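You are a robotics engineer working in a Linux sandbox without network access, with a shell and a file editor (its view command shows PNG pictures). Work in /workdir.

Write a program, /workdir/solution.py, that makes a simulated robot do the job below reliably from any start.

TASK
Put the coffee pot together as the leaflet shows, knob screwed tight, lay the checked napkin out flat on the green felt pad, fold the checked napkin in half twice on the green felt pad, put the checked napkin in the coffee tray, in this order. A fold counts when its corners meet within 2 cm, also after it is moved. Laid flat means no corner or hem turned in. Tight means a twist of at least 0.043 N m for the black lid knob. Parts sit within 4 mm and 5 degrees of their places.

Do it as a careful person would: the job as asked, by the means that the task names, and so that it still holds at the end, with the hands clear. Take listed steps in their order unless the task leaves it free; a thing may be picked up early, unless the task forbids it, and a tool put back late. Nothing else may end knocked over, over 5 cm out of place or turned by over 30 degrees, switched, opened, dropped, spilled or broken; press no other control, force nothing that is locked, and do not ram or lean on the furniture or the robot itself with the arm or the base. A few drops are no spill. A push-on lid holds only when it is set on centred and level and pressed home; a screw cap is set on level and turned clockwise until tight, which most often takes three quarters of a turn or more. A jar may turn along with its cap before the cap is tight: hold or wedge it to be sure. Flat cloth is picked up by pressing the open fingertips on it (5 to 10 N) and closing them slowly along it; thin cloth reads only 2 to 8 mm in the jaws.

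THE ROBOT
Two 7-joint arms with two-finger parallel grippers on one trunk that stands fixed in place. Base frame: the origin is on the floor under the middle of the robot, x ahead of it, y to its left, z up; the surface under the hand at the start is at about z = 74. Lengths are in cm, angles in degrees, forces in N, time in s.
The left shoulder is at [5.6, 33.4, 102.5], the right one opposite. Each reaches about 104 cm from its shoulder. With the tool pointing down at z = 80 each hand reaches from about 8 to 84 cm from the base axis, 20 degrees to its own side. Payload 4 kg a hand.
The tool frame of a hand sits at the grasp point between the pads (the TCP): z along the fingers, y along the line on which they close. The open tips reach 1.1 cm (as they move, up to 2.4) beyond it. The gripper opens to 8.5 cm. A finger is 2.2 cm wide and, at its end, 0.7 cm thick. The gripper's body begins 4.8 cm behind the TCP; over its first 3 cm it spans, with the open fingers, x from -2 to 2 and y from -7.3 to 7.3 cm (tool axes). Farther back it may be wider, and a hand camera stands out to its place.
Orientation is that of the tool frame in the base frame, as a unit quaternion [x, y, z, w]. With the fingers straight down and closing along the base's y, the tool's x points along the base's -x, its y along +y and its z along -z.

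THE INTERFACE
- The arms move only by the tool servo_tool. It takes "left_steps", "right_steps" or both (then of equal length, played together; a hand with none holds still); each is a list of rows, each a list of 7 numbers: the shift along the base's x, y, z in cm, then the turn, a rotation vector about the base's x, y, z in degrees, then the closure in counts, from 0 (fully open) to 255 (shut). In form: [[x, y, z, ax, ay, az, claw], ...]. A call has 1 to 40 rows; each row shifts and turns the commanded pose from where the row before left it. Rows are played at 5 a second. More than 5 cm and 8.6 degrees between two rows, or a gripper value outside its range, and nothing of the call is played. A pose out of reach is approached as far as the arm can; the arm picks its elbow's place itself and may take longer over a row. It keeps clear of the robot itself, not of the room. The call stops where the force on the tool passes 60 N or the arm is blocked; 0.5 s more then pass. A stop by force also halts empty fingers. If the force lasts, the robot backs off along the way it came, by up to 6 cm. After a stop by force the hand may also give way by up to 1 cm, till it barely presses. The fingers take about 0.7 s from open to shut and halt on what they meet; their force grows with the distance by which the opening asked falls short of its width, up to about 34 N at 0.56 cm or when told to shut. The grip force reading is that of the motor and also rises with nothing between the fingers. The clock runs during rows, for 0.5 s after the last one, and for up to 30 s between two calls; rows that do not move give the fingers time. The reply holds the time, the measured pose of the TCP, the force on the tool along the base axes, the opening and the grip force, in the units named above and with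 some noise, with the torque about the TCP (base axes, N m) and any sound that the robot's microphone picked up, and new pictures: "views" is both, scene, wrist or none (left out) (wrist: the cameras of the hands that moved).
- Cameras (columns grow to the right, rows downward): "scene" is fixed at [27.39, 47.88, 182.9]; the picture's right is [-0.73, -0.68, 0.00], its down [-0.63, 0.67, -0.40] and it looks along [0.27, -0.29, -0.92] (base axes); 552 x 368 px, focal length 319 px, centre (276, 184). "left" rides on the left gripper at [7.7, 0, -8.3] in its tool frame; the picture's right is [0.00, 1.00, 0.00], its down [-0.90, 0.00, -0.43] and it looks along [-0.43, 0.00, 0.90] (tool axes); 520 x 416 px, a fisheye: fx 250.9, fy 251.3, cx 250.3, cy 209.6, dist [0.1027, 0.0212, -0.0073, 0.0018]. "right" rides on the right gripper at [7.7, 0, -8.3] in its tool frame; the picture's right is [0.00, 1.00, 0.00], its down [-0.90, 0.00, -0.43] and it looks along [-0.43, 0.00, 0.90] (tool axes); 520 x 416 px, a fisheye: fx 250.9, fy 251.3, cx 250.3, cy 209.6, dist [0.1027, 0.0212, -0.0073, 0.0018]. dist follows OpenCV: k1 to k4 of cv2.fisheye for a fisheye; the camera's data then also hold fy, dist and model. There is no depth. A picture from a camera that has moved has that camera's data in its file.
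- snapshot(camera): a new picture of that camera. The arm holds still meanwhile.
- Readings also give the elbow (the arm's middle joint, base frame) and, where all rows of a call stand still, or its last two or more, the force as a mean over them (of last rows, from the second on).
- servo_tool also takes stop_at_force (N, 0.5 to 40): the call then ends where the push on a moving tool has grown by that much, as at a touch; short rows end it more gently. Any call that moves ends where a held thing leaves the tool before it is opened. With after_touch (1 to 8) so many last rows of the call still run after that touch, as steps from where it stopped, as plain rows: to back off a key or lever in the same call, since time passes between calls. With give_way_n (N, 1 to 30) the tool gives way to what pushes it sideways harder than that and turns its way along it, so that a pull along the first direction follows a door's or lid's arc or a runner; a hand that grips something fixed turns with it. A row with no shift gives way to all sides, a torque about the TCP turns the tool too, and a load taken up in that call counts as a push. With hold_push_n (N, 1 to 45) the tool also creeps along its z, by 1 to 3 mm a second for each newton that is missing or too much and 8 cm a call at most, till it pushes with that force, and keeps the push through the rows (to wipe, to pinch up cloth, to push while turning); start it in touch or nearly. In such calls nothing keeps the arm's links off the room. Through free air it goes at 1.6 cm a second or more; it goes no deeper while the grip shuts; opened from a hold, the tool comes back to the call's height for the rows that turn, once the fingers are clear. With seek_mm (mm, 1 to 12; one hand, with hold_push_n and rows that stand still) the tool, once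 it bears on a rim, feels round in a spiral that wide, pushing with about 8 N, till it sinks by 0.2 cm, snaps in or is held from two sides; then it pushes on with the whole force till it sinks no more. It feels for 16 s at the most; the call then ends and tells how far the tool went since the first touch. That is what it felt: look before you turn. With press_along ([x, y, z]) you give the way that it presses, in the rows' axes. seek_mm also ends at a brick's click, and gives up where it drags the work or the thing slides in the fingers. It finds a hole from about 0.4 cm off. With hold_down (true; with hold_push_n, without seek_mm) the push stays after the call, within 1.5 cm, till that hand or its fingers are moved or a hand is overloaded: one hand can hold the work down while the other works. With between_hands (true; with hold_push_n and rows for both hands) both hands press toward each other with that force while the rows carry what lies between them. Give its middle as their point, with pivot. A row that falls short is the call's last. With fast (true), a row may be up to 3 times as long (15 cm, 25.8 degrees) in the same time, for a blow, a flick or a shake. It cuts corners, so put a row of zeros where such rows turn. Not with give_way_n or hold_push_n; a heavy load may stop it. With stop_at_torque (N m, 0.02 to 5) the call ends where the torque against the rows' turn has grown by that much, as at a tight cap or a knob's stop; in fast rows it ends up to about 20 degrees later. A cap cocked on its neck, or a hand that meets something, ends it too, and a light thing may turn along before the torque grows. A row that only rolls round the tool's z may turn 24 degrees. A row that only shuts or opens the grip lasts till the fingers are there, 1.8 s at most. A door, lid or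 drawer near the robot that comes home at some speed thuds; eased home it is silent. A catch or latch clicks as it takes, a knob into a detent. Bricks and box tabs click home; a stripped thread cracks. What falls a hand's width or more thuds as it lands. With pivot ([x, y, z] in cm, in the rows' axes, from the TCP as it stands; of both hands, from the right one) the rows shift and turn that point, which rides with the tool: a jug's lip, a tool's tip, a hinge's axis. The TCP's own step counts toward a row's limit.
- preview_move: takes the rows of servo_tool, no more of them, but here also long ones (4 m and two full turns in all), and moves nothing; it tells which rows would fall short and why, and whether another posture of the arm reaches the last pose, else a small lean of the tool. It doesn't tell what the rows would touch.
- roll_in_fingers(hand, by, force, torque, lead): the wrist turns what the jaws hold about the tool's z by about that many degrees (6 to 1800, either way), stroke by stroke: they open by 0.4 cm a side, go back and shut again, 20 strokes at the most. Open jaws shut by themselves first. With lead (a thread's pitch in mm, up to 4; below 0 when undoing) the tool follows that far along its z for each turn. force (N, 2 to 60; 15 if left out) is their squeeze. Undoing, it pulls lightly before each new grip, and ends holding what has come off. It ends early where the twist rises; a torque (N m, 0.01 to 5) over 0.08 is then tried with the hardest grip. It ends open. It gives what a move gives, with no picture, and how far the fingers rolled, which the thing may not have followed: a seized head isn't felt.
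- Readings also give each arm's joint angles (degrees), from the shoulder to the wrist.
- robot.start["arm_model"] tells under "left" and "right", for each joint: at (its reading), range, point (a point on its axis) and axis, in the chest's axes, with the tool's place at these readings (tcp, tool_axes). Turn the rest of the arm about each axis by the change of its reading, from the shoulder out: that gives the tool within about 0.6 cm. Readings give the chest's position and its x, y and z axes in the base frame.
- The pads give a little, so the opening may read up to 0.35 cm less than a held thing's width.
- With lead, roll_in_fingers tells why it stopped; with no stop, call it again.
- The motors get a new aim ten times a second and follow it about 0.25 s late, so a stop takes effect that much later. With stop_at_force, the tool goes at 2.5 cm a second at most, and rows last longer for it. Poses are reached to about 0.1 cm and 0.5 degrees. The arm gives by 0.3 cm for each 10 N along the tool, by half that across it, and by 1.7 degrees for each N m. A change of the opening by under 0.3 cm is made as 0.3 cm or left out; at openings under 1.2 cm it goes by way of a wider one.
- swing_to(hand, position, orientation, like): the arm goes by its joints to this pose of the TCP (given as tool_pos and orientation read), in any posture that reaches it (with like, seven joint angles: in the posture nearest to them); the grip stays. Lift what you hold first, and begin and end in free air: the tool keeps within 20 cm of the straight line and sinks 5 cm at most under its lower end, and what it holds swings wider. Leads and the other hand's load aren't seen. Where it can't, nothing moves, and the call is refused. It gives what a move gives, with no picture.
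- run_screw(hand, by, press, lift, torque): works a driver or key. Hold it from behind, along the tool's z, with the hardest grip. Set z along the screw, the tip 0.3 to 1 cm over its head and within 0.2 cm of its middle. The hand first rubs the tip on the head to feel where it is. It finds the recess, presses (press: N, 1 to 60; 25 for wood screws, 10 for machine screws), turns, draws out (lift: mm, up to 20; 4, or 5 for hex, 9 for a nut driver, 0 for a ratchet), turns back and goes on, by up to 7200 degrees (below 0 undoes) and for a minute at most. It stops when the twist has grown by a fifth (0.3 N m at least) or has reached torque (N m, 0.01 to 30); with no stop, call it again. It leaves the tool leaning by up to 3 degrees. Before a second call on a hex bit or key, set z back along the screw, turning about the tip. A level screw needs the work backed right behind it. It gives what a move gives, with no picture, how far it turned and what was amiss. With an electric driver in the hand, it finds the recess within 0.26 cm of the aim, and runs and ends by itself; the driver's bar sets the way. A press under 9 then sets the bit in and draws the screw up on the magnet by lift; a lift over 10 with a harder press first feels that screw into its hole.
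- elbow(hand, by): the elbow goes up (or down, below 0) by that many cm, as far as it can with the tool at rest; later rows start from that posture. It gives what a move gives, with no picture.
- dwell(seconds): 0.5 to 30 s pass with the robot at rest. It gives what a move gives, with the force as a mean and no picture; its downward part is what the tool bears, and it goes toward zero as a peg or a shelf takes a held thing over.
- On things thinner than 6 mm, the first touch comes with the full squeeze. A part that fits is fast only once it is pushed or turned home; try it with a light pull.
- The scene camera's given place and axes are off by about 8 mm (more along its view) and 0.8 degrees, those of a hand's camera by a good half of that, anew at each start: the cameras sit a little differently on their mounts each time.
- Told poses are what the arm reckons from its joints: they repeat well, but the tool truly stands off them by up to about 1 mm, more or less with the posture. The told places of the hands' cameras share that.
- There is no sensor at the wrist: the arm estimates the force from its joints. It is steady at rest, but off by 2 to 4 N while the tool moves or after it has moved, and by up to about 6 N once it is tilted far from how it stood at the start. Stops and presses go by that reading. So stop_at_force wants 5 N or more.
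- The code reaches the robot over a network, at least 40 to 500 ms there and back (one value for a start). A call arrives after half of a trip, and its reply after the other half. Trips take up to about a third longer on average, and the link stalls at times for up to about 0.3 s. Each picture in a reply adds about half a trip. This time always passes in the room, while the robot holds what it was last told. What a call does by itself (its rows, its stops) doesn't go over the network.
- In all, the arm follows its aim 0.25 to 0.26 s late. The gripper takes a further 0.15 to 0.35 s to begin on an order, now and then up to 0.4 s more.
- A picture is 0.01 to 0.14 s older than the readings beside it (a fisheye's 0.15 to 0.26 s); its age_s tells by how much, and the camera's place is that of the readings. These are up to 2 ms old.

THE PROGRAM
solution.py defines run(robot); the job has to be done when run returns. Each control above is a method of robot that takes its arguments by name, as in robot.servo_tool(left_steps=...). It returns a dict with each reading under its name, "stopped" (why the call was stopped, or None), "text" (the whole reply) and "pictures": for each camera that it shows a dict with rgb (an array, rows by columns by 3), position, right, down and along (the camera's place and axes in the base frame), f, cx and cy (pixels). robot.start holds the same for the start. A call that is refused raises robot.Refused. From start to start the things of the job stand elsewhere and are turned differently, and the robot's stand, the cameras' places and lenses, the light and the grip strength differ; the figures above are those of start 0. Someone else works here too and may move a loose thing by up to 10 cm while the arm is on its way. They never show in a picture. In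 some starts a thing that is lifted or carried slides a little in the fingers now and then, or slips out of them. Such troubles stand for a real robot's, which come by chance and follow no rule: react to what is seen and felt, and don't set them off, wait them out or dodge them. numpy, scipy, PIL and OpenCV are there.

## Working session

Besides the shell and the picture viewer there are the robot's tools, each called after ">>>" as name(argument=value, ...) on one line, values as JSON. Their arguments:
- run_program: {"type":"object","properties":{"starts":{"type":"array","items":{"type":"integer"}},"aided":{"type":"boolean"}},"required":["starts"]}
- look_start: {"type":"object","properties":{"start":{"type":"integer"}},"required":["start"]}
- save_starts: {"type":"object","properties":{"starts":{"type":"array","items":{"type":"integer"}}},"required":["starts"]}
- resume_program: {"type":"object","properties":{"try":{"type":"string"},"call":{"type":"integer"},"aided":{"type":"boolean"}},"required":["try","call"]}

Start 0 reads:
clock: 0.0
left_tool_pos: [45.38, 29.9, 103.07]
left_orientation: [0.0, 1.0, 0.001, 0.001]
left_contact_force: [0.0, 0.0, 0.0]
left_torque: [0.0, 0.0, 0.0]
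left_finger_gap: 8.53
left_grip_force: 0.1
left_joint angles: [-44.4, 31.7, -77.6, 92.9, 31.4, 81.0, 143.4]
left_elbow: [20.71, 48.8, 138.61]
right_tool_pos: [37.31, -5.14, 104.25]
right_orientation: [0.001, 1.0, -0.001, 0.002]
right_contact_force: [0.0, 0.0, 0.0]
right_torque: [0.0, 0.0, 0.0]
right_finger_gap: 8.53
right_grip_force: 0.1
right_joint angles: [33.5, 16.2, -10.8, 88.4, 3.3, 75.6, 135.2]
right_elbow: [15.99, -27.0, 142.9]
chest position: [0.01, 0.01, 102.49]
chest axes: [[1.0, 0.0, 0.0], [0.0, 1.0, 0.0], [0.0, 0.0, 1.0]]
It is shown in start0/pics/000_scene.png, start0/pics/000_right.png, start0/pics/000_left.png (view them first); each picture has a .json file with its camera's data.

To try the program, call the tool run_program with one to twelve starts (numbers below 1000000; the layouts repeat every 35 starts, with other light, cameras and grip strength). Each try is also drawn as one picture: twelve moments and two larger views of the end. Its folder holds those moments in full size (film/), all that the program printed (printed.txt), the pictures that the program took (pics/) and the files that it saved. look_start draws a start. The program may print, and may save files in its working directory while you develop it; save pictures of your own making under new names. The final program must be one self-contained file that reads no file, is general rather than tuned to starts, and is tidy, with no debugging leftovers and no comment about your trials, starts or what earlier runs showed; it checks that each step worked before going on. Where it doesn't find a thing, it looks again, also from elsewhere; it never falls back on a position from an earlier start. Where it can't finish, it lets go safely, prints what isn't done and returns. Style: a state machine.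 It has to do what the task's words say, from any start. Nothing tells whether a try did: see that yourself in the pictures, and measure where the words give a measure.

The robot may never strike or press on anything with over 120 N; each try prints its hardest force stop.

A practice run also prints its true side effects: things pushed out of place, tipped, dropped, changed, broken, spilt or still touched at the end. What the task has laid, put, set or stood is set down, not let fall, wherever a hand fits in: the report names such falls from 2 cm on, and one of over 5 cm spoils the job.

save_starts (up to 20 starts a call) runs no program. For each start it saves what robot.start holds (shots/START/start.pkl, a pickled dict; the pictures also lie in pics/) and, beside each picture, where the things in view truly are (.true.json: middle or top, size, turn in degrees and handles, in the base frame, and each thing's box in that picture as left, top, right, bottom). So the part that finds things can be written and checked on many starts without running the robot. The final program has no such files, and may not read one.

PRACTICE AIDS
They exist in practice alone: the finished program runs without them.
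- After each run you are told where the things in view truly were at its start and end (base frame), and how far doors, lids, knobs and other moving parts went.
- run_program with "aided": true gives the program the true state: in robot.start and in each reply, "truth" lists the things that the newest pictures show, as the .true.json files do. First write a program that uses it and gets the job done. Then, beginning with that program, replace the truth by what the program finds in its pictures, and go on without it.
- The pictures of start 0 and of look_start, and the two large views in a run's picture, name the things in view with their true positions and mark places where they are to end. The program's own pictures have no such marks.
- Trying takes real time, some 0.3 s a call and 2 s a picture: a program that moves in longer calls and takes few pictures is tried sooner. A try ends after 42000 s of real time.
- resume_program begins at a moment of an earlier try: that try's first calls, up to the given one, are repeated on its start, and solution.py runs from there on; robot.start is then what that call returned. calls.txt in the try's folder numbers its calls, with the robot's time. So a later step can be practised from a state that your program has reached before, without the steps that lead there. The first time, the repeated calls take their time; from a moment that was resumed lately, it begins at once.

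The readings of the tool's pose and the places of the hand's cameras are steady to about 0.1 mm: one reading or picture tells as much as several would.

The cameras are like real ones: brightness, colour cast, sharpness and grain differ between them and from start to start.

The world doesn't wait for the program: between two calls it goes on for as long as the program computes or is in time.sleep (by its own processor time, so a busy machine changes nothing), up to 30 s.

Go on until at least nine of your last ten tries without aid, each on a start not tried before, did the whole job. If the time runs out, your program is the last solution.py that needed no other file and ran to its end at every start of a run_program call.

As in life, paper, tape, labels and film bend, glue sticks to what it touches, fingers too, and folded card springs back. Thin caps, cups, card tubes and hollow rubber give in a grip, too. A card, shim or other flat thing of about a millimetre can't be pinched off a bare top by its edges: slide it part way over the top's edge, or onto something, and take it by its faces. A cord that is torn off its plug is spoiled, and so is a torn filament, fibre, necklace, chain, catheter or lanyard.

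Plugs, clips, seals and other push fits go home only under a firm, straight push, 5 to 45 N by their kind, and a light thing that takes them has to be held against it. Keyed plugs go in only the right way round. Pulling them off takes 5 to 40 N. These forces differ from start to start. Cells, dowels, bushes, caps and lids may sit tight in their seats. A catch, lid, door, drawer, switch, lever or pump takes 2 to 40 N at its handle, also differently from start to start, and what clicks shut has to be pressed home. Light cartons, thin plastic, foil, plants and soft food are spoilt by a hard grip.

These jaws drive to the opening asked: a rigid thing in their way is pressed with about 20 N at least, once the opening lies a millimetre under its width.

```bash
cd /workdir; ls -laR . | head -50; cat start0/pics/*.json; nproc; free -g; python3 -V
```

```text
.:
total 16
drwxr-xr-x  4 agent agent 4096 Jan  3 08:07 .
drwxr-xr-x 22 root  root  4096 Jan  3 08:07 ..
drwxr-xr-x  2 agent agent 4096 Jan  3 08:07 pics
drwxr-xr-x  3 agent agent 4096 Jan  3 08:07 start0

./pics:
total 8
drwxr-xr-x 2 agent agent 4096 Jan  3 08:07 .
drwxr-xr-x 4 agent agent 4096 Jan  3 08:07 ..

./start0:
total 12
drwxr-xr-x 3 agent agent 4096 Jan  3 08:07 .
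drwxr-xr-x 4 agent agent 4096 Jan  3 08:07 ..
drwxr-xr-x 2 agent agent 4096 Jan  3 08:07 pics

./start0/pics:
total 900
drwxr-xr-x 2 agent agent   4096 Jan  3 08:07 .
drwxr-xr-x 3 agent agent   4096 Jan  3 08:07 ..
-rw-r--r-- 1 agent agent    269 Jan  1  1970 000_left.json
-rw-r--r-- 1 agent agent 271376 Jan  1  1970 000_left.png
-rw-r--r-- 1 agent agent    271 Jan  1  1970 000_right.json
-rw-r--r-- 1 agent agent 290404 Jan  1  1970 000_right.png
-rw-r--r-- 1 agent agent    195 Jan  1  1970 000_scene.json
-rw-r--r-- 1 agent agent 334665 Jan  1  1970 000_scene.png
{"position": [37.79, 29.94, 111.48], "right": [-0.0003, 1.0, 0.0008], "down": [0.9016, -0.0001, 0.4326], "along": [0.4326, 0.0008, -0.9016], "f": 250.9, "cx": 250.3, "cy": 209.6, "fy": 251.3, "dist": [0.1027, 0.0212, -0.0073, 0.0018], "model": "fisheye", "age_s": 0.25}{"position": [29.61, -5.13, 112.52], "right": [0.0013, 1.0, -0.0017], "down": [0.9003, -0.0004, 0.4353], "along": [0.4353, -0.0021, -0.9003], "f": 250.9, "cx": 250.3, "cy": 209.6, "fy": 251.3, "dist": [0.1027, 0.0212, -0.0073, 0.0018], "model": "fisheye", "age_s": 0.183}{"position": [27.39, 47.88, 182.9], "right": [-0.7303, -0.6832, 0.0], "down": [-0.6273, 0.6706, -0.396], "along": [0.2705, -0.2892, -0.9182], "f": 318.8, "cx": 276.0, "cy": 184.0, "age_s": 0.047}2
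               total        used        free      shared  buff/cache   available
Mem:               3           0           3           0           0           3
Swap:              0           0           0
Python 3.13.15
```

View /workdir/start0/pics/000_scene.png

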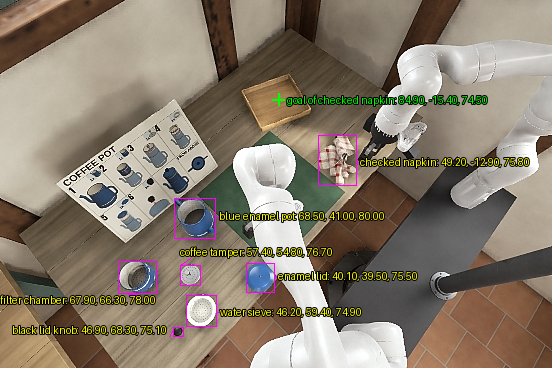

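View /workdir/start0/pics/000_right.png

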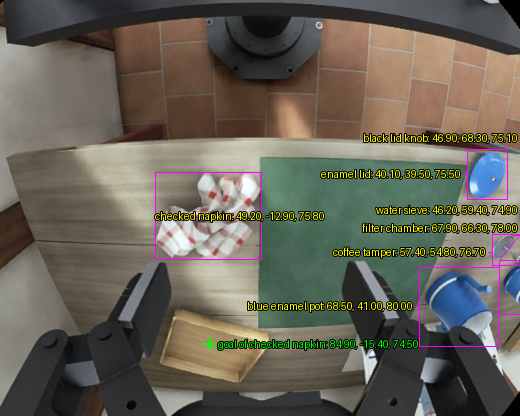

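View /workdir/start0/pics/000_left.png

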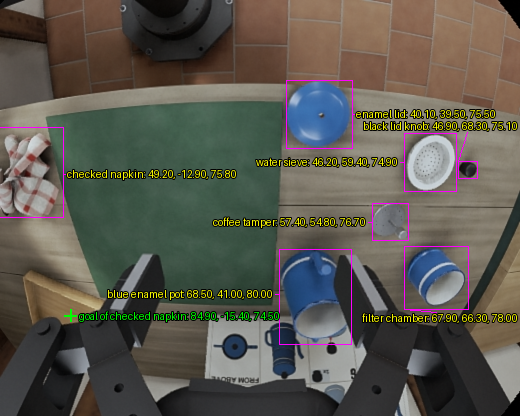

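>>> save_starts(starts=[0,1,2,3,4,5,6,7,8,9,10,11,12,13,14,15,16,17,18,19])

```text
shots/0: start.pkl, pics/000_scene.true.json, pics/000_right.true.json, pics/000_left.true.json
shots/1: start.pkl, pics/000_scene.true.json, pics/000_right.true.json, pics/000_left.true.json
shots/2: start.pkl, pics/000_scene.true.json, pics/000_right.true.json, pics/000_left.true.json
shots/3: start.pkl, pics/000_scene.true.json, pics/000_right.true.json, pics/000_left.true.json
shots/4: start.pkl, pics/000_scene.true.json, pics/000_right.true.json, pics/000_left.true.json
shots/5: start.pkl, pics/000_scene.true.json, pics/000_right.true.json, pics/000_left.true.json
shots/6: start.pkl, pics/000_scene.true.json, pics/000_right.true.json, pics/000_left.true.json
shots/7: start.pkl, pics/000_scene.true.json, pics/000_right.true.json, pics/000_left.true.json
shots/8: start.pkl, pics/000_scene.true.json, pics/000_right.true.json, pics/000_left.true.json
shots/9: start.pkl, pics/000_scene.true.json, pics/000_right.true.json, pics/000_left.true.json
shots/10: start.pkl, pics/000_scene.true.json, pics/000_right.true.json, pics/000_left.true.json
shots/11: start.pkl, pics/000_scene.true.json, pics/000_right.true.json, pics/000_left.true.json
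shots/12: start.pkl, pics/000_scene.true.json, pics/000_right.true.json, pics/000_left.true.json
shots/13: start.pkl, pics/000_scene.true.json, pics/000_right.true.json, pics/000_left.true.json
shots/14: start.pkl, pics/000_scene.true.json, pics/000_right.true.json, pics/000_left.true.json
shots/15: start.pkl, pics/000_scene.true.json, pics/000_right.true.json, pics/000_left.true.json
shots/16: start.pkl, pics/000_scene.true.json, pics/000_right.true.json, pics/000_left.true.json
shots/17: start.pkl, pics/000_scene.true.json, pics/000_right.true.json, pics/000_left.true.json
shots/18: start.pkl, pics/000_scene.true.json, pics/000_right.true.json, pics/000_left.true.json
shots/19: start.pkl, pics/000_scene.true.json, pics/000_right.true.json, pics/000_left.true.json
```

```bash
cd /workdir; python3 -c "
from PIL import Image
im=Image.open('start0/pics/000_scene.png').crop((45,90,230,250)).resize((1110,960),Image.LANCZOS);im.save('/tmp/a.png')"; pip list 2>/dev/null; which gcc g++ cc
```

```text
which: no gcc in (/usr/local/sbin:/usr/local/bin:/usr/sbin:/usr/bin:/sbin:/bin)
which: no g++ in (/usr/local/sbin:/usr/local/bin:/usr/sbin:/usr/bin:/sbin:/bin)
which: no cc in (/usr/local/sbin:/usr/local/bin:/usr/sbin:/usr/bin:/sbin:/bin)
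```

View /tmp/a.png

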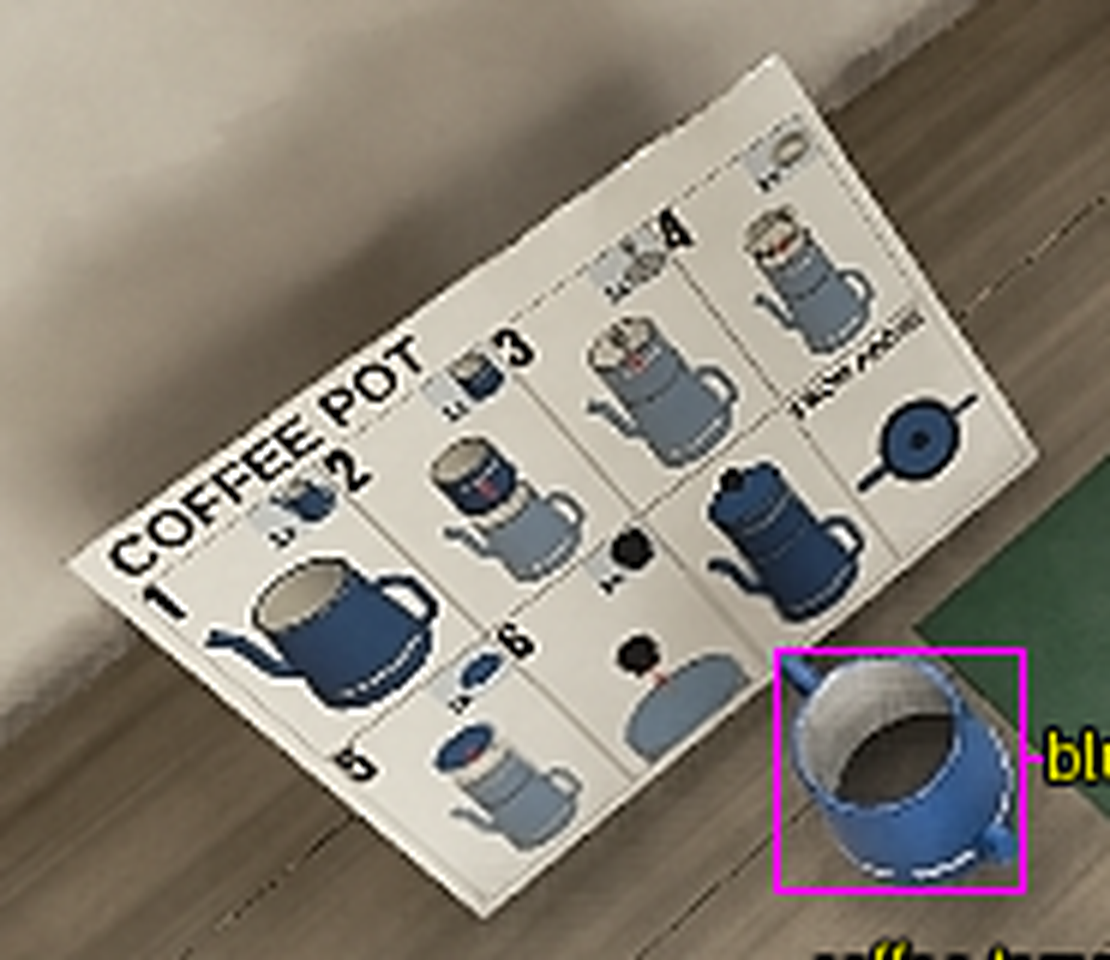

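```bash
cd /workdir; cat shots/0/pics/000_scene.true.json; echo; python3 -c "
import pickle
d=pickle.load(open('shots/0/start.pkl','rb'))
for k,v in d.items():
    if k=='pictures':
        for c,p in v.items(): print(c,{a:(b if a!='rgb' else b.shape) for a,b in p.items()})
    else: print(k,repr(v))
"; python3 -c "
import numpy,scipy,cv2,PIL;print(numpy.__version__,scipy.__version__,cv2.__version__,PIL.__version__)"; python3 -c "import matplotlib"; python3 -c "import sklearn"; python3 -c "import torch"; python3 -c "import mujoco"; python3 -c "import numba"
```

```text
{"time_s": 0.0, "things": [{"name": "blue enamel pot", "centre": [68.5, 41.0, 80.0], "size": [19.3, 11.0, 12.0], "yaw": 4.0, "tilt": 0, "foot_top_z": [74.0, 86.0], "box": [174, 198, 215, 238]}, {"name": "filter chamber", "centre": [67.9, 66.3, 78.0], "size": [9.2, 9.2, 8.0], "yaw": -10.0, "tilt": 0, "foot_top_z": [74.0, 82.0], "box": [118, 261, 156, 293]}, {"name": "coffee tamper", "centre": [57.4, 54.8, 76.7], "size": [6.6, 6.6, 5.5], "yaw": -101.0, "tilt": 0, "foot_top_z": [74.0, 79.5], "box": [180, 265, 200, 285]}, {"name": "water sieve", "centre": [46.2, 59.4, 74.9], "size": [9.2, 9.2, 1.9], "yaw": 87.0, "tilt": 0, "foot_top_z": [74.0, 75.9], "box": [186, 295, 216, 326]}, {"name": "enamel lid", "centre": [40.1, 39.5, 75.5], "size": [9.2, 9.0, 3.1], "yaw": -43.0, "tilt": 0, "foot_top_z": [74.0, 77.1], "box": [246, 263, 274, 292]}, {"name": "black lid knob", "centre": [46.9, 68.3, 75.1], "size": [2.6, 2.6, 2.3], "yaw": 116.0, "tilt": 0, "foot_top_z": [74.0, 76.3], "box": [173, 327, 183, 336]}, {"name": "checked napkin", "centre": [49.2, -12.9, 75.8], "corners": [[43.4, -4.0, 75.5], [40.6, -12.7, 74.6], [53.6, -23.2, 74.2], [56.3, -9.0, 74.6]], "top_z": 81.5, "own_corners": [[43.3, -4.1, 74.1], [40.6, -12.7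, 74.6], [50.3, -15.0, 79.6], [51.6, -5.1, 74.1]], "lies_open": 0.2, "box": [318, 135, 356, 185]}, {"name": "green felt pad", "top": [58.0, 15.3, 74.4], "size": [38.5, 39.0], "yaw": -90.0}, {"name": "coffee tray", "top": [84.9, -15.4, 74.5], "size": [21.3, 19.8], "yaw": -112.0}]}
stopped None
text 'clock: 0.0\nleft_tool_pos: [45.38, 29.9, 103.07]\nleft_orientation: [0.0, 1.0, 0.001, 0.001]\nleft_contact_force: [0.0, 0.0, 0.0]\nleft_torque: [0.0, 0.0, 0.0]\nleft_finger_gap: 8.53\nleft_grip_force: 0.1\nleft_joint angles: [-44.4, 31.7, -77.6, 92.9, 31.4, 81.0, 143.4]\nleft_elbow: [20.71, 48.8, 138.61]\nright_tool_pos: [37.31, -5.14, 104.25]\nright_orientation: [0.001, 1.0, -0.001, 0.002]\nright_contact_force: [0.0, 0.0, 0.0]\nright_torque: [0.0, 0.0, 0.0]\nright_finger_gap: 8.53\nright_grip_force: 0.1\nright_joint angles: [33.5, 16.2, -10.8, 88.4, 3.3, 75.6, 135.2]\nright_elbow: [15.99, -27.0, 142.9]\nchest position: [0.01, 0.01, 102.49]\nchest axes: [[1.0, 0.0, 0.0], [0.0, 1.0, 0.0], [0.0, 0.0, 1.0]]'
clock 0.0
left_tool_pos [45.38, 29.9, 103.07]
left_orientation [0.0, 1.0, 0.001, 0.001]
left_contact_force [0.0, 0.0, 0.0]
left_torque [0.0, 0.0, 0.0]
left_finger_gap 8.53
left_grip_force 0.1
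left_joint angles [-44.4, 31.7, -77.6, 92.9, 31.4, 81.0, 143.4]
left_elbow [20.71, 48.8, 138.61]
right_tool_pos [37.31, -5.14, 104.25]
right_orientation [0.001, 1.0, -0.001, 0.002]
right_contact_force [0.0, 0.0, 0.0]
right_torque [0.0, 0.0, 0.0]
right_finger_gap 8.53
right_grip_force 0.1
right_joint angles [33.5, 16.2, -10.8, 88.4, 3.3, 75.6, 135.2]
right_elbow [15.99, -27.0, 142.9]
chest position [0.01, 0.01, 102.49]
chest axes [[1.0, 0.0, 0.0], [0.0, 1.0, 0.0], [0.0, 0.0, 1.0]]
scene {'position': array([ 27.39,  47.88, 182.9 ]), 'right': array([-0.7303, -0.6832,  0.    ]), 'down': array([-0.6273,  0.6706, -0.396 ]), 'along': array([ 0.2705, -0.2892, -0.9182]), 'f': 318.8, 'cx': 276.0, 'cy': 184.0, 'age_s': 0.047, 'rgb': (368, 552, 3)}
right {'position': array([ 29.61,  -5.13, 112.52]), 'right': array([ 0.0013,  1.    , -0.0017]), 'down': array([ 9.003e-01, -4.000e-04,  4.353e-01]), 'along': array([ 0.4353, -0.0021, -0.9003]), 'f': 250.9, 'cx': 250.3, 'cy': 209.6, 'fy': 251.3, 'dist': array([ 0.1027,  0.0212, -0.0073,  0.0018]), 'model': 'fisheye', 'age_s': 0.183, 'rgb': (416, 520, 3)}
left {'position': array([ 37.79,  29.94, 111.48]), 'right': array([-3.e-04,  1.e+00,  8.e-04]), 'down': array([ 9.016e-01, -1.000e-04,  4.326e-01]), 'along': array([ 4.326e-01,  8.000e-04, -9.016e-01]), 'f': 250.9, 'cx': 250.3, 'cy': 209.6, 'fy': 251.3, 'dist': array([ 0.1027,  0.0212, -0.0073,  0.0018]), 'model': 'fisheye', 'age_s': 0.25, 'rgb': (416, 520, 3)}
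arm_model {'left': {'at': [-44.39, 31.7, -77.57, 92.9, 31.41, 81.0, 143.44], 'range': [[-175.0, 175.0], [-126.0, 126.0], [-175.0, 175.0], [2.0, 145.0], [-175.0, 175.0], [-117.0, 117.0], [-175.0, 175.0]], 'point': [[6.0, 33.0, -12.84], [5.62, 33.38, 0.0], [13.08, 41.57, 17.9], [20.69, 48.84, 36.13], [36.96, 36.12, 33.21], [45.36, 29.88, 31.55], [45.38, 29.89, 14.81]], 'axis': [[0.0, 0.0, -1.0], [-0.6996, 0.7146, 0.0], [0.3754, 0.3676, 0.8508], [0.4432, 0.735, -0.5131], [0.794, -0.5876, -0.1559], [0.5951, 0.8036, 0.002], [0.0016, 0.0013, -1.0]], 'slides': [False, False, False, False, False, False, False], 'tcp': [45.4, 29.91, 0.6], 'tool_axes': [[-1.0, -0.0006, -0.0016], [-0.0006, 1.0, 0.0013], [0.0016, 0.0013, -1.0]]}, 'right': {'at': [33.55, 16.2, -10.84, 88.36, 3.34, 75.58, 135.15], 'range': [[-175.0, 175.0], [-126.0, 126.0], [-175.0, 175.0], [2.0, 145.0], [-175.0, 175.0], [-117.0, 117.0], [-175.0, 175.0]], 'point': [[6.0, -33.0, -12.84], [6.3, -33.45, 0.0], [11.54, -30.74, 20.2], [15.99, -27.03, 40.44], [29.9, -12.36, 35.34], [37.18, -5.12, 32.73], [37.25, -5.12, 15.98]], 'axis': [[0.0, 0.0, 1.0], [-0.5527, 0.8334, 0.0], [-0.2325, -0.1542, -0.9603], [-0.6933, 0.7187, 0.0525], [-0.6885, -0.6821, 0.2464], [-0.7045, 0.7097, -0.0039], [-0.0047, 0.0009, 1.0]], 'slides': [False, False, False, False, False, False, False], 'tcp': [37.31, -5.14, 1.78], 'tool_axes': [[-1.0, 0.001, -0.0047], [0.001, 1.0, -0.0009], [0.0047, -0.0009, -1.0]]}}
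2.3.5 1.16.1 4.12.0 12.3.0Traceback (most recent call last):
  File "<string>", line 1, in <module>
    import matplotlib
ModuleNotFoundError: No module named 'matplotlib'
Traceback (most recent call last):
  File "<string>", line 1, in <module>
    import sklearn
ModuleNotFoundError: No module named 'sklearn'
Traceback (most recent call last):
  File "<string>", line 1, in <module>
    import torch
ModuleNotFoundError: No module named 'torch'
Traceback (most recent call last):
  File "<string>", line 1, in <module>
    import numba
ModuleNotFoundError: No module named 'numba'
```

```bash
cd /workdir; python3 -c "
from PIL import Image
for k in range(2):
    W=Image.new('RGB',(552*3,368*4))
    for i in range(12):
        s=k*12+i
        if s<20: W.paste(Image.open(f'shots/{s}/pics/000_scene.png'),(552*(i%3),368*(i//3)))
    W.save(f'/tmp/m{k}.png')
"
```

```text
(no output)
```

View /tmp/m0.png

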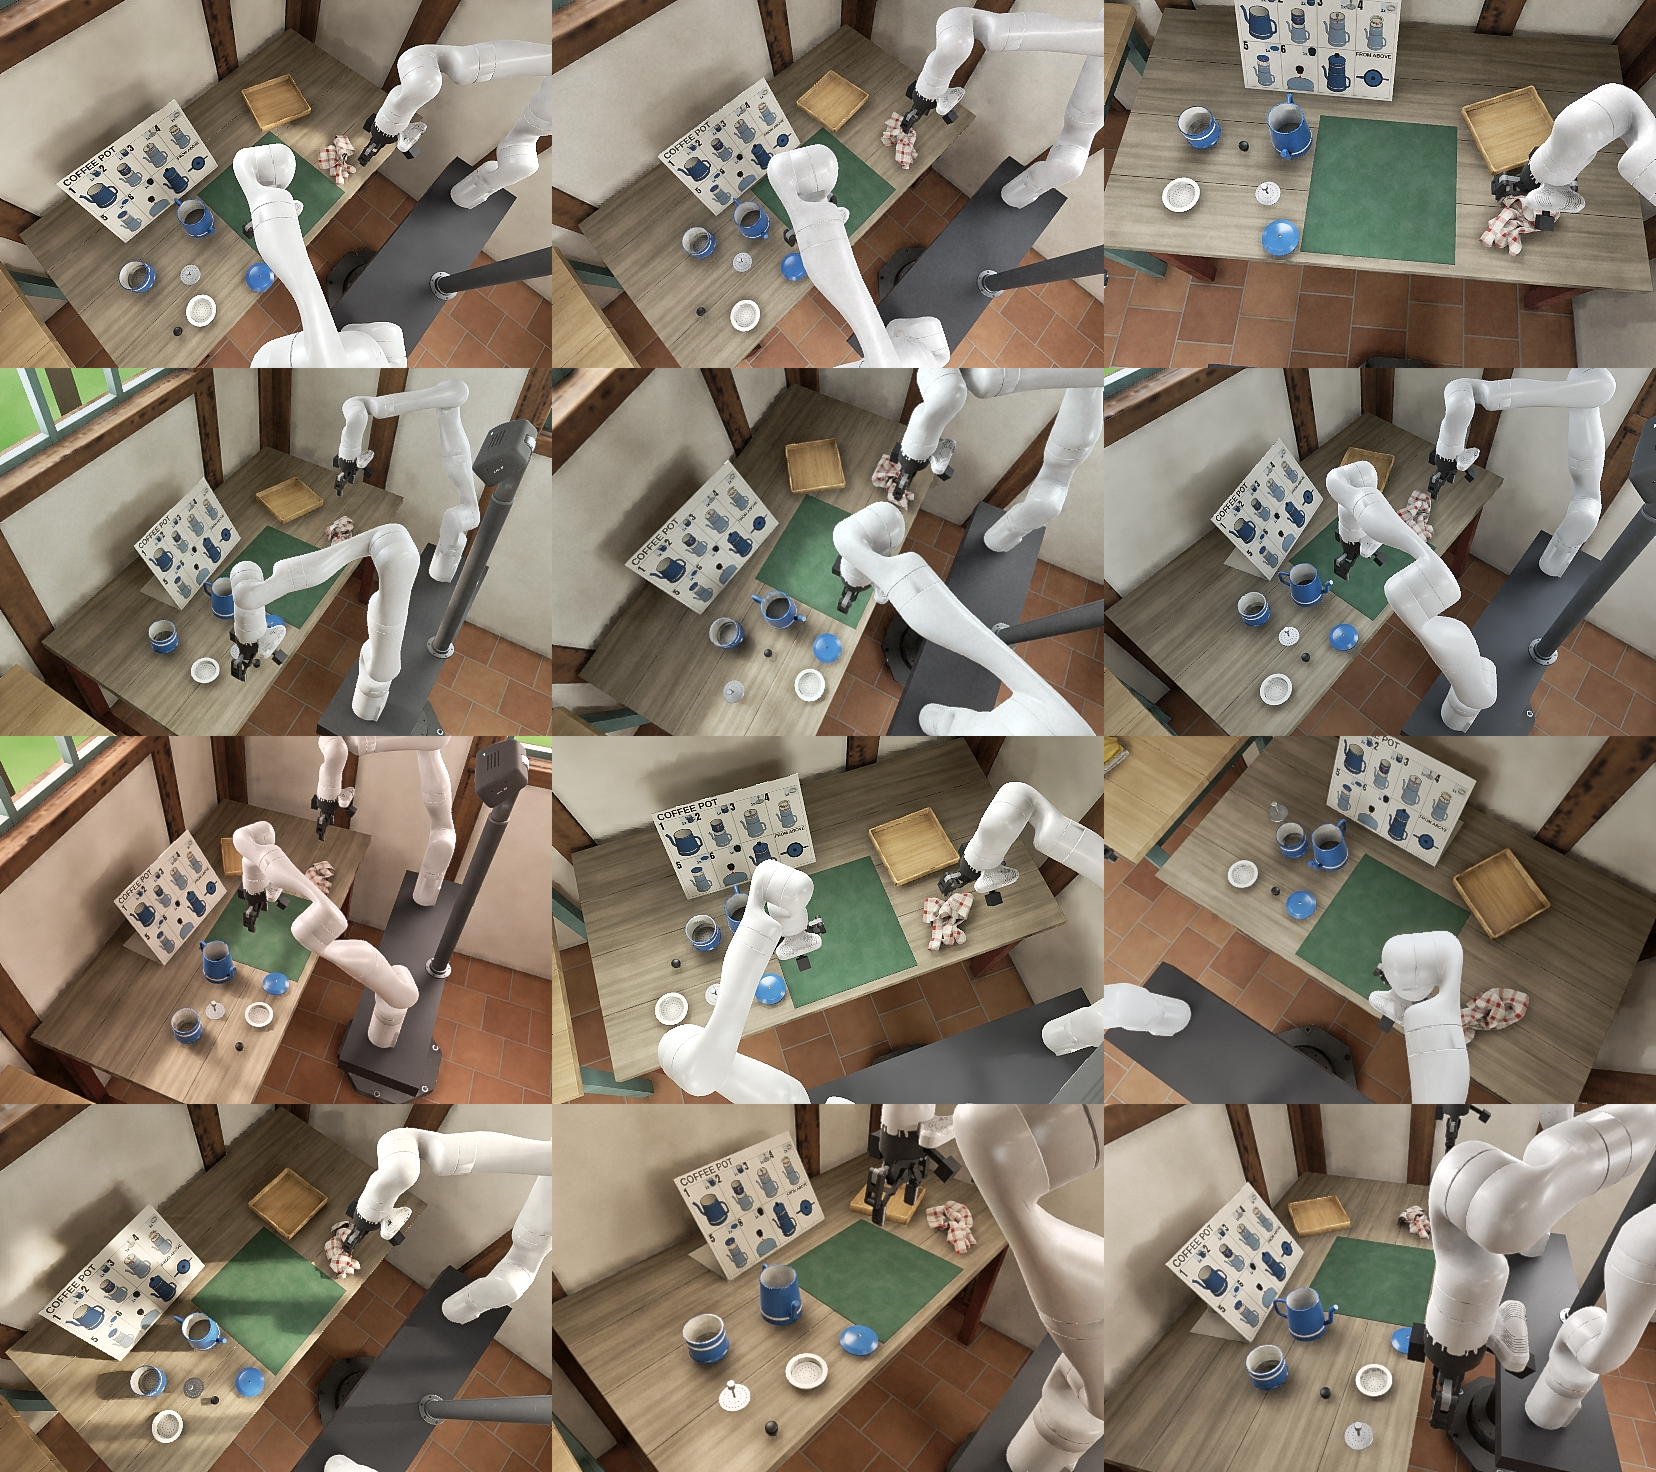

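View /tmp/m1.png

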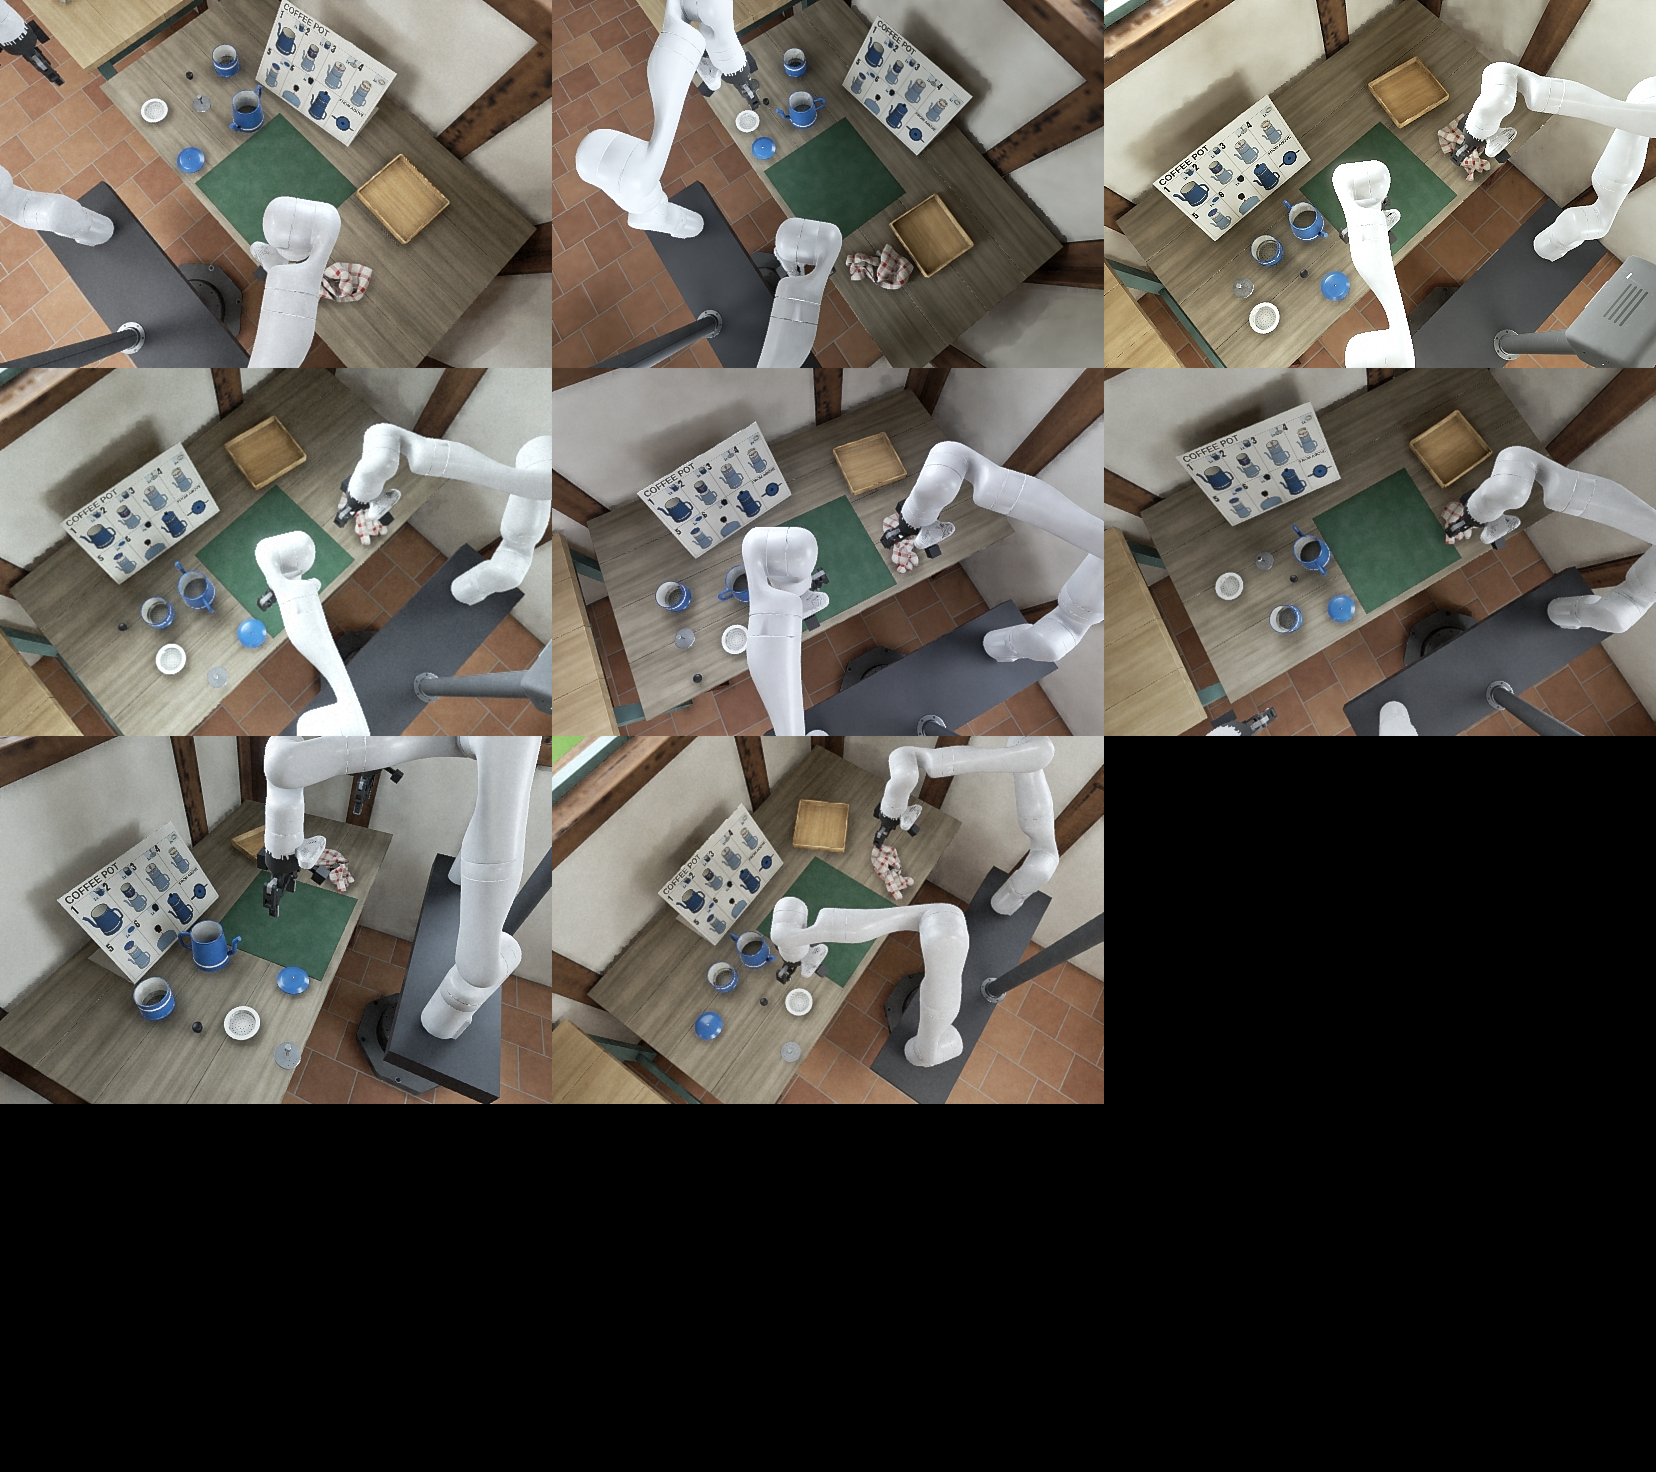

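```bash
cd /workdir; cat > /tmp/tab.py <<'E'
import json,glob,pickle
T={}
for s in range(20):
    d={}
    for f in glob.glob(f'shots/{s}/pics/*.true.json'):
        for t in json.load(open(f))['things']: d[t['name']]=t
    T[s]=d
names=sorted({n for d in T.values() for n in d})
for n in names:
    print(n)
    for s in T:
        t=T[s].get(n)
        if t and (n in('checked napkin','coffee tray','green felt pad','blue enamel pot') or s<20): 
            if n in('checked napkin',): print('  ',s,t['centre'],t['top_z'],t['lies_open'],t['own_corners'])
            elif n in ('coffee tray','green felt pad','blue enamel pot'): print('  ',s,t.get('centre',t.get('top')),t['size'],t['yaw'])
            else: print(t['centre'][:2],end=' ')
    print({tuple(T[s][n].get('size',())) for s in T if n in T[s]})
for s in range(20):
    d=pickle.load(open(f'shots/{s}/start.pkl','rb'))
    print(s,d['left_tool_pos'],d['right_tool_pos'],d['scene']['position'],d['scene']['f'],d['left']['f'],d['left']['cx'],d['chest position'])
E
python3 /tmp/tab.py
```

```text
black lid knob
[46.9, 68.3] [55.6, 72.8] [70.5, 48.4] [43.2, 39.4] [60.3, 38.9] [51.9, 47.5] [46.5, 54.9] [62.7, 63.2] [51.5, 30.7] [47.9, 42.5] [46.2, 62.5] [58.9, 41.3] [63.1, 57.4] [55.3, 58.0] [53.7, 31.8] [74.5, 57.0] [40.4, 58.2] [61.5, 39.9] [62.3, 62.1] [58.2, 49.2] {(2.6, 2.6, 2.3)}
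blue enamel pot
   0 [68.5, 41.0, 80.0] [19.3, 11.0, 12.0] 4.0
   1 [65.6, 41.9, 80.0] [19.3, 11.0, 12.0] -3.0
   2 [73.8, 36.0, 80.0] [19.3, 11.0, 12.0] 4.0
   3 [65.5, 25.6, 80.0] [19.3, 11.0, 12.0] 5.0
   4 [62.9, 25.7, 80.0] [19.3, 11.0, 12.0] 3.0
   5 [67.5, 29.8, 80.0] [19.3, 11.0, 12.0] 24.0
   6 [65.7, 30.9, 80.0] [19.3, 11.0, 12.0] -23.0
   7 [68.4, 40.0, 80.0] [19.3, 11.0, 12.0] -3.0
   8 [70.8, 23.2, 80.0] [19.3, 11.0, 12.0] 0.0
   9 [65.2, 29.8, 80.0] [19.3, 11.0, 12.0] 15.0
   10 [69.4, 38.9, 80.0] [19.3, 11.0, 12.0] -15.0
   11 [71.1, 21.6, 80.0] [19.3, 11.0, 12.0] 2.0
   12 [67.4, 30.2, 80.0] [19.3, 11.0, 12.0] 17.0
   13 [63.7, 44.4, 80.0] [19.3, 11.0, 12.0] -17.0
   14 [65.1, 20.4, 80.0] [19.3, 11.0, 12.0] 8.0
   15 [66.5, 32.0, 80.0] [19.3, 11.0, 12.0] 174.0
   16 [60.8, 32.5, 80.0] [19.3, 11.0, 12.0] 100.0
   17 [65.5, 29.9, 80.1] [19.3, 11.0, 12.0] -178.0
   18 [71.5, 40.7, 80.0] [19.3, 11.0, 12.0] 17.0
   19 [71.3, 37.1, 80.0] [19.3, 11.0, 12.0] 5.0
{(19.3, 11.0, 12.0)}
checked napkin
   0 [49.2, -12.9, 75.8] 81.5 0.2 [[43.3, -4.1, 74.1], [40.6, -12.7, 74.6], [50.3, -15.0, 79.6], [51.6, -5.1, 74.1]]
   1 [49.9, -21.1, 75.7] 79.7 0.23 [[43.6, -12.6, 74.4], [40.6, -18.7, 75.1], [61.1, -23.3, 74.1], [53.5, -15.2, 74.1]]
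   2 [56.4, -25.2, 75.9] 80.8 0.2 [[50.4, -14.8, 74.1], [46.7, -23.6, 74.9], [62.7, -26.1, 75.9], [57.3, -21.1, 74.4]]
   3 [47.8, -29.4, 75.9] 80.9 0.19 [[45.2, -19.9, 74.1], [38.5, -26.3, 74.2], [52.6, -30.5, 77.5], [50.9, -24.6, 74.7]]
   4 [48.8, -38.3, 75.7] 80.2 0.25 [[39.8, -28.1, 77.2], [38.9, -34.6, 75.0], [57.0, -41.7, 74.1], [51.0, -33.8, 74.7]]
   5 [56.9, -21.4, 75.5] 79.3 0.24 [[49.5, -11.1, 74.5], [47.5, -18.6, 75.4], [66.1, -27.6, 74.1], [58.1, -14.6, 75.8]]
   6 [48.2, -25.6, 76.1] 79.6 0.19 [[44.6, -15.5, 74.1], [42.4, -24.4, 76.1], [49.9, -27.5, 78.4], [50.7, -18.9, 75.2]]
   7 [48.9, -18.4, 76.1] 81.6 0.2 [[41.9, -8.6, 74.1], [40.3, -19.7, 74.1], [50.7, -18.5, 80.0], [50.6, -11.0, 74.1]]
   8 [51.8, -40.8, 75.6] 80.3 0.23 [[45.0, -32.5, 74.1], [41.5, -40.5, 75.0], [62.3, -44.3, 74.2], [52.2, -35.5, 74.8]]
   9 [49.0, -24.4, 76.2] 82.4 0.18 [[44.4, -15.5, 74.1], [39.8, -23.6, 75.0], [56.9, -28.3, 74.5], [50.9, -19.0, 74.2]]
   10 [56.6, -26.0, 75.5] 79.0 0.31 [[48.7, -13.9, 74.1], [46.5, -22.2, 74.7], [63.4, -32.3, 74.1], [62.2, -20.2, 74.4]]
   11 [49.3, -39.8, 75.9] 79.9 0.2 [[46.1, -30.7, 74.1], [40.6, -36.5, 74.1], [53.1, -41.2, 78.1], [56.5, -35.7, 74.7]]
   12 [49.5, -29.6, 75.7] 80.1 0.23 [[39.5, -21.4, 74.1], [39.2, -28.6, 74.8], [57.7, -30.1, 74.1], [49.8, -23.4, 74.6]]
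   13 [51.6, -18.9, 75.7] 79.2 0.24 [[46.5, -10.7, 74.1], [41.6, -17.0, 75.5], [56.3, -21.3, 74.1], [54.8, -14.6, 74.1]]
   14 [47.7, -38.5, 76.0] 81.3 0.28 [[40.4, -29.7, 74.1], [37.3, -39.1, 74.7], [58.4, -42.7, 74.1], [52.2, -31.3, 75.6]]
   15 [48.4, -28.6, 75.8] 79.5 0.26 [[40.6, -19.2, 74.1], [37.6, -28.3, 74.1], [56.3, -29.8, 74.1], [48.0, -24.2, 75.7]]
   16 [51.0, -24.2, 75.6] 79.7 0.26 [[43.1, -16.3, 74.1], [40.8, -23.6, 75.4], [60.7, -28.3, 74.1], [53.3, -19.2, 75.9]]
   17 [50.1, -22.1, 75.9] 79.8 0.21 [[45.6, -11.6, 74.5], [42.9, -19.5, 75.1], [47.4, -23.9, 78.1], [55.0, -15.7, 74.1]]
   18 [51.1, -16.0, 75.8] 81.3 0.25 [[46.0, -4.3, 74.4], [42.3, -10.6, 74.5], [58.5, -19.0, 74.1], [57.2, -12.3, 74.1]]
   19 [48.9, -19.9, 75.5] 79.2 0.23 [[40.8, -10.1, 74.1], [38.7, -20.4, 74.3], [56.4, -21.4, 74.1], [49.0, -15.1, 74.4]]
{()}
coffee tamper
[57.4, 54.8] [58.7, 53.6] [58.1, 40.0] [51.0, 38.2] [64.3, 53.5] [61.5, 45.4] [59.9, 45.7] [50.1, 54.6] [74.7, 47.2] [55.9, 44.4] [57.6, 63.0] [48.2, 49.2] [59.3, 46.1] [54.6, 68.2] [63.9, 48.9] [42.1, 45.3] [54.2, 58.2] [72.4, 46.0] [38.7, 58.3] [41.0, 57.2] {(6.6, 6.6, 5.5)}
coffee tray
   0 [84.9, -15.4, 74.5] [21.3, 19.8] -112.0
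   1 [83.2, -15.6, 74.5] [21.3, 19.8] -86.0
   2 [82.4, -24.2, 75.5] [22.5, 21.0, 3.0] -65.0
   3 [77.7, -37.0, 75.5] [22.5, 21.0, 3.0] -113.0
   4 [80.2, -31.1, 74.5] [21.3, 19.8] -54.0
   5 [89.7, -28.6, 74.5] [21.3, 19.8] -68.0
   6 [82.0, -27.7, 74.5] [21.3, 19.8] -59.0
   7 [75.4, -18.1, 74.5] [21.3, 19.8] -87.0
   8 [87.5, -28.6, 74.5] [21.3, 19.8] -118.0
   9 [76.8, -27.1, 74.5] [21.3, 19.8] -92.0
   10 [82.4, -24.0, 74.5] [21.3, 19.8] -72.0
   11 [88.7, -34.3, 74.5] [21.3, 19.8] -57.0
   12 [85.5, -26.0, 74.5] [21.3, 19.8] -93.0
   13 [74.3, -21.2, 74.5] [21.3, 19.8] -93.0
   14 [78.9, -39.7, 74.5] [21.3, 19.8] -99.0
   15 [89.0, -19.6, 74.5] [21.3, 19.8] -99.0
   16 [84.9, -28.4, 74.5] [21.3, 19.8] -95.0
   17 [74.8, -31.8, 74.5] [21.3, 19.8] -84.0
   18 [83.0, -19.7, 74.5] [21.3, 19.8] -115.0
   19 [83.3, -21.7, 75.5] [22.5, 21.0, 3.0] -62.0
{(22.5, 21.0, 3.0), (21.3, 19.8)}
enamel lid
[40.1, 39.5] [44.8, 42.1] [46.5, 34.7] [47.4, 23.9] [44.2, 28.9] [47.2, 35.0] [45.1, 28.4] [46.3, 39.4] [52.0, 21.6] [43.4, 31.3] [48.2, 33.3] [42.0, 20.2] [42.7, 31.5] [43.6, 42.0] [44.1, 27.0] [44.5, 28.3] [42.9, 29.1] [44.5, 30.9] [45.9, 38.2] [68.7, 66.0] {(9.2, 9.0, 3.1)}
filter chamber
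[67.9, 66.3] [72.8, 59.4] [73.4, 59.9] [74.2, 49.6] [74.4, 39.5] [75.0, 46.5] [64.2, 56.2] [67.9, 52.7] [67.5, 35.0] [67.0, 51.6] [72.1, 59.3] [74.5, 39.7] [75.6, 51.2] [73.7, 63.9] [66.8, 35.6] [69.5, 45.6] [67.7, 55.5] [50.5, 47.7] [75.7, 61.2] [74.3, 50.6] {(9.2, 9.2, 8.0)}
green felt pad
   0 [58.0, 15.3, 74.4] [38.5, 39.0] -90.0
   1 [58.0, 15.3, 74.4] [38.5, 39.0] -90.0
   2 [63.0, 10.3, 74.4] [38.5, 39.0] -90.0
   3 [58.0, 0.3, 74.4] [38.5, 39.0] -90.0
   4 [58.0, 0.3, 74.4] [38.5, 39.0] -90.0
   5 [63.0, 5.3, 74.4] [38.5, 39.0] -90.0
   6 [58.0, 5.3, 74.4] [38.5, 39.0] -90.0
   7 [58.0, 15.3, 74.4] [38.5, 39.0] -90.0
   8 [58.0, -4.7, 74.4] [38.5, 39.0] -90.0
   9 [58.0, 5.3, 74.4] [38.5, 39.0] -90.0
   10 [63.0, 10.3, 74.4] [38.5, 39.0] -90.0
   11 [58.0, -4.7, 74.4] [38.5, 39.0] -90.0
   12 [58.0, 5.3, 74.4] [38.5, 39.0] -90.0
   13 [58.0, 15.3, 74.4] [38.5, 39.0] -90.0
   14 [58.0, -4.7, 74.4] [38.5, 39.0] -90.0
   15 [58.0, 5.3, 74.4] [38.5, 39.0] -90.0
   16 [58.0, 5.3, 74.4] [38.5, 39.0] -90.0
   17 [58.0, 5.3, 74.4] [38.5, 39.0] -90.0
   18 [58.0, 15.3, 74.4] [38.5, 39.0] -90.0
   19 [58.0, 10.3, 74.4] [38.5, 39.0] -90.0
{(38.5, 39.0)}
water sieve
[46.2, 59.4] [44.7, 63.5] [55.2, 61.4] [55.7, 50.9] [44.0, 41.1] [51.8, 60.1] [45.4, 42.1] [50.0, 67.5] [50.7, 42.6] [53.6, 57.3] [50.7, 48.4] [48.1, 35.1] [44.9, 54.4] [44.7, 54.9] [51.6, 49.4] [56.1, 52.1] [46.1, 42.8] [70.3, 60.0] [52.5, 56.2] [48.2, 42.4] {(9.2, 9.2, 1.9)}Traceback (most recent call last):
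  File "/tmp/tab.py", line 20, in <module>
    print(s,d['left_tool_pos'],d['right_tool_pos'],d['scene']['position'],d['scene']['f'],d['left']['f'],d['left']['cx'],d['chest position'])
                                                   ~^^^^^^^^^
KeyError: 'scene'
```

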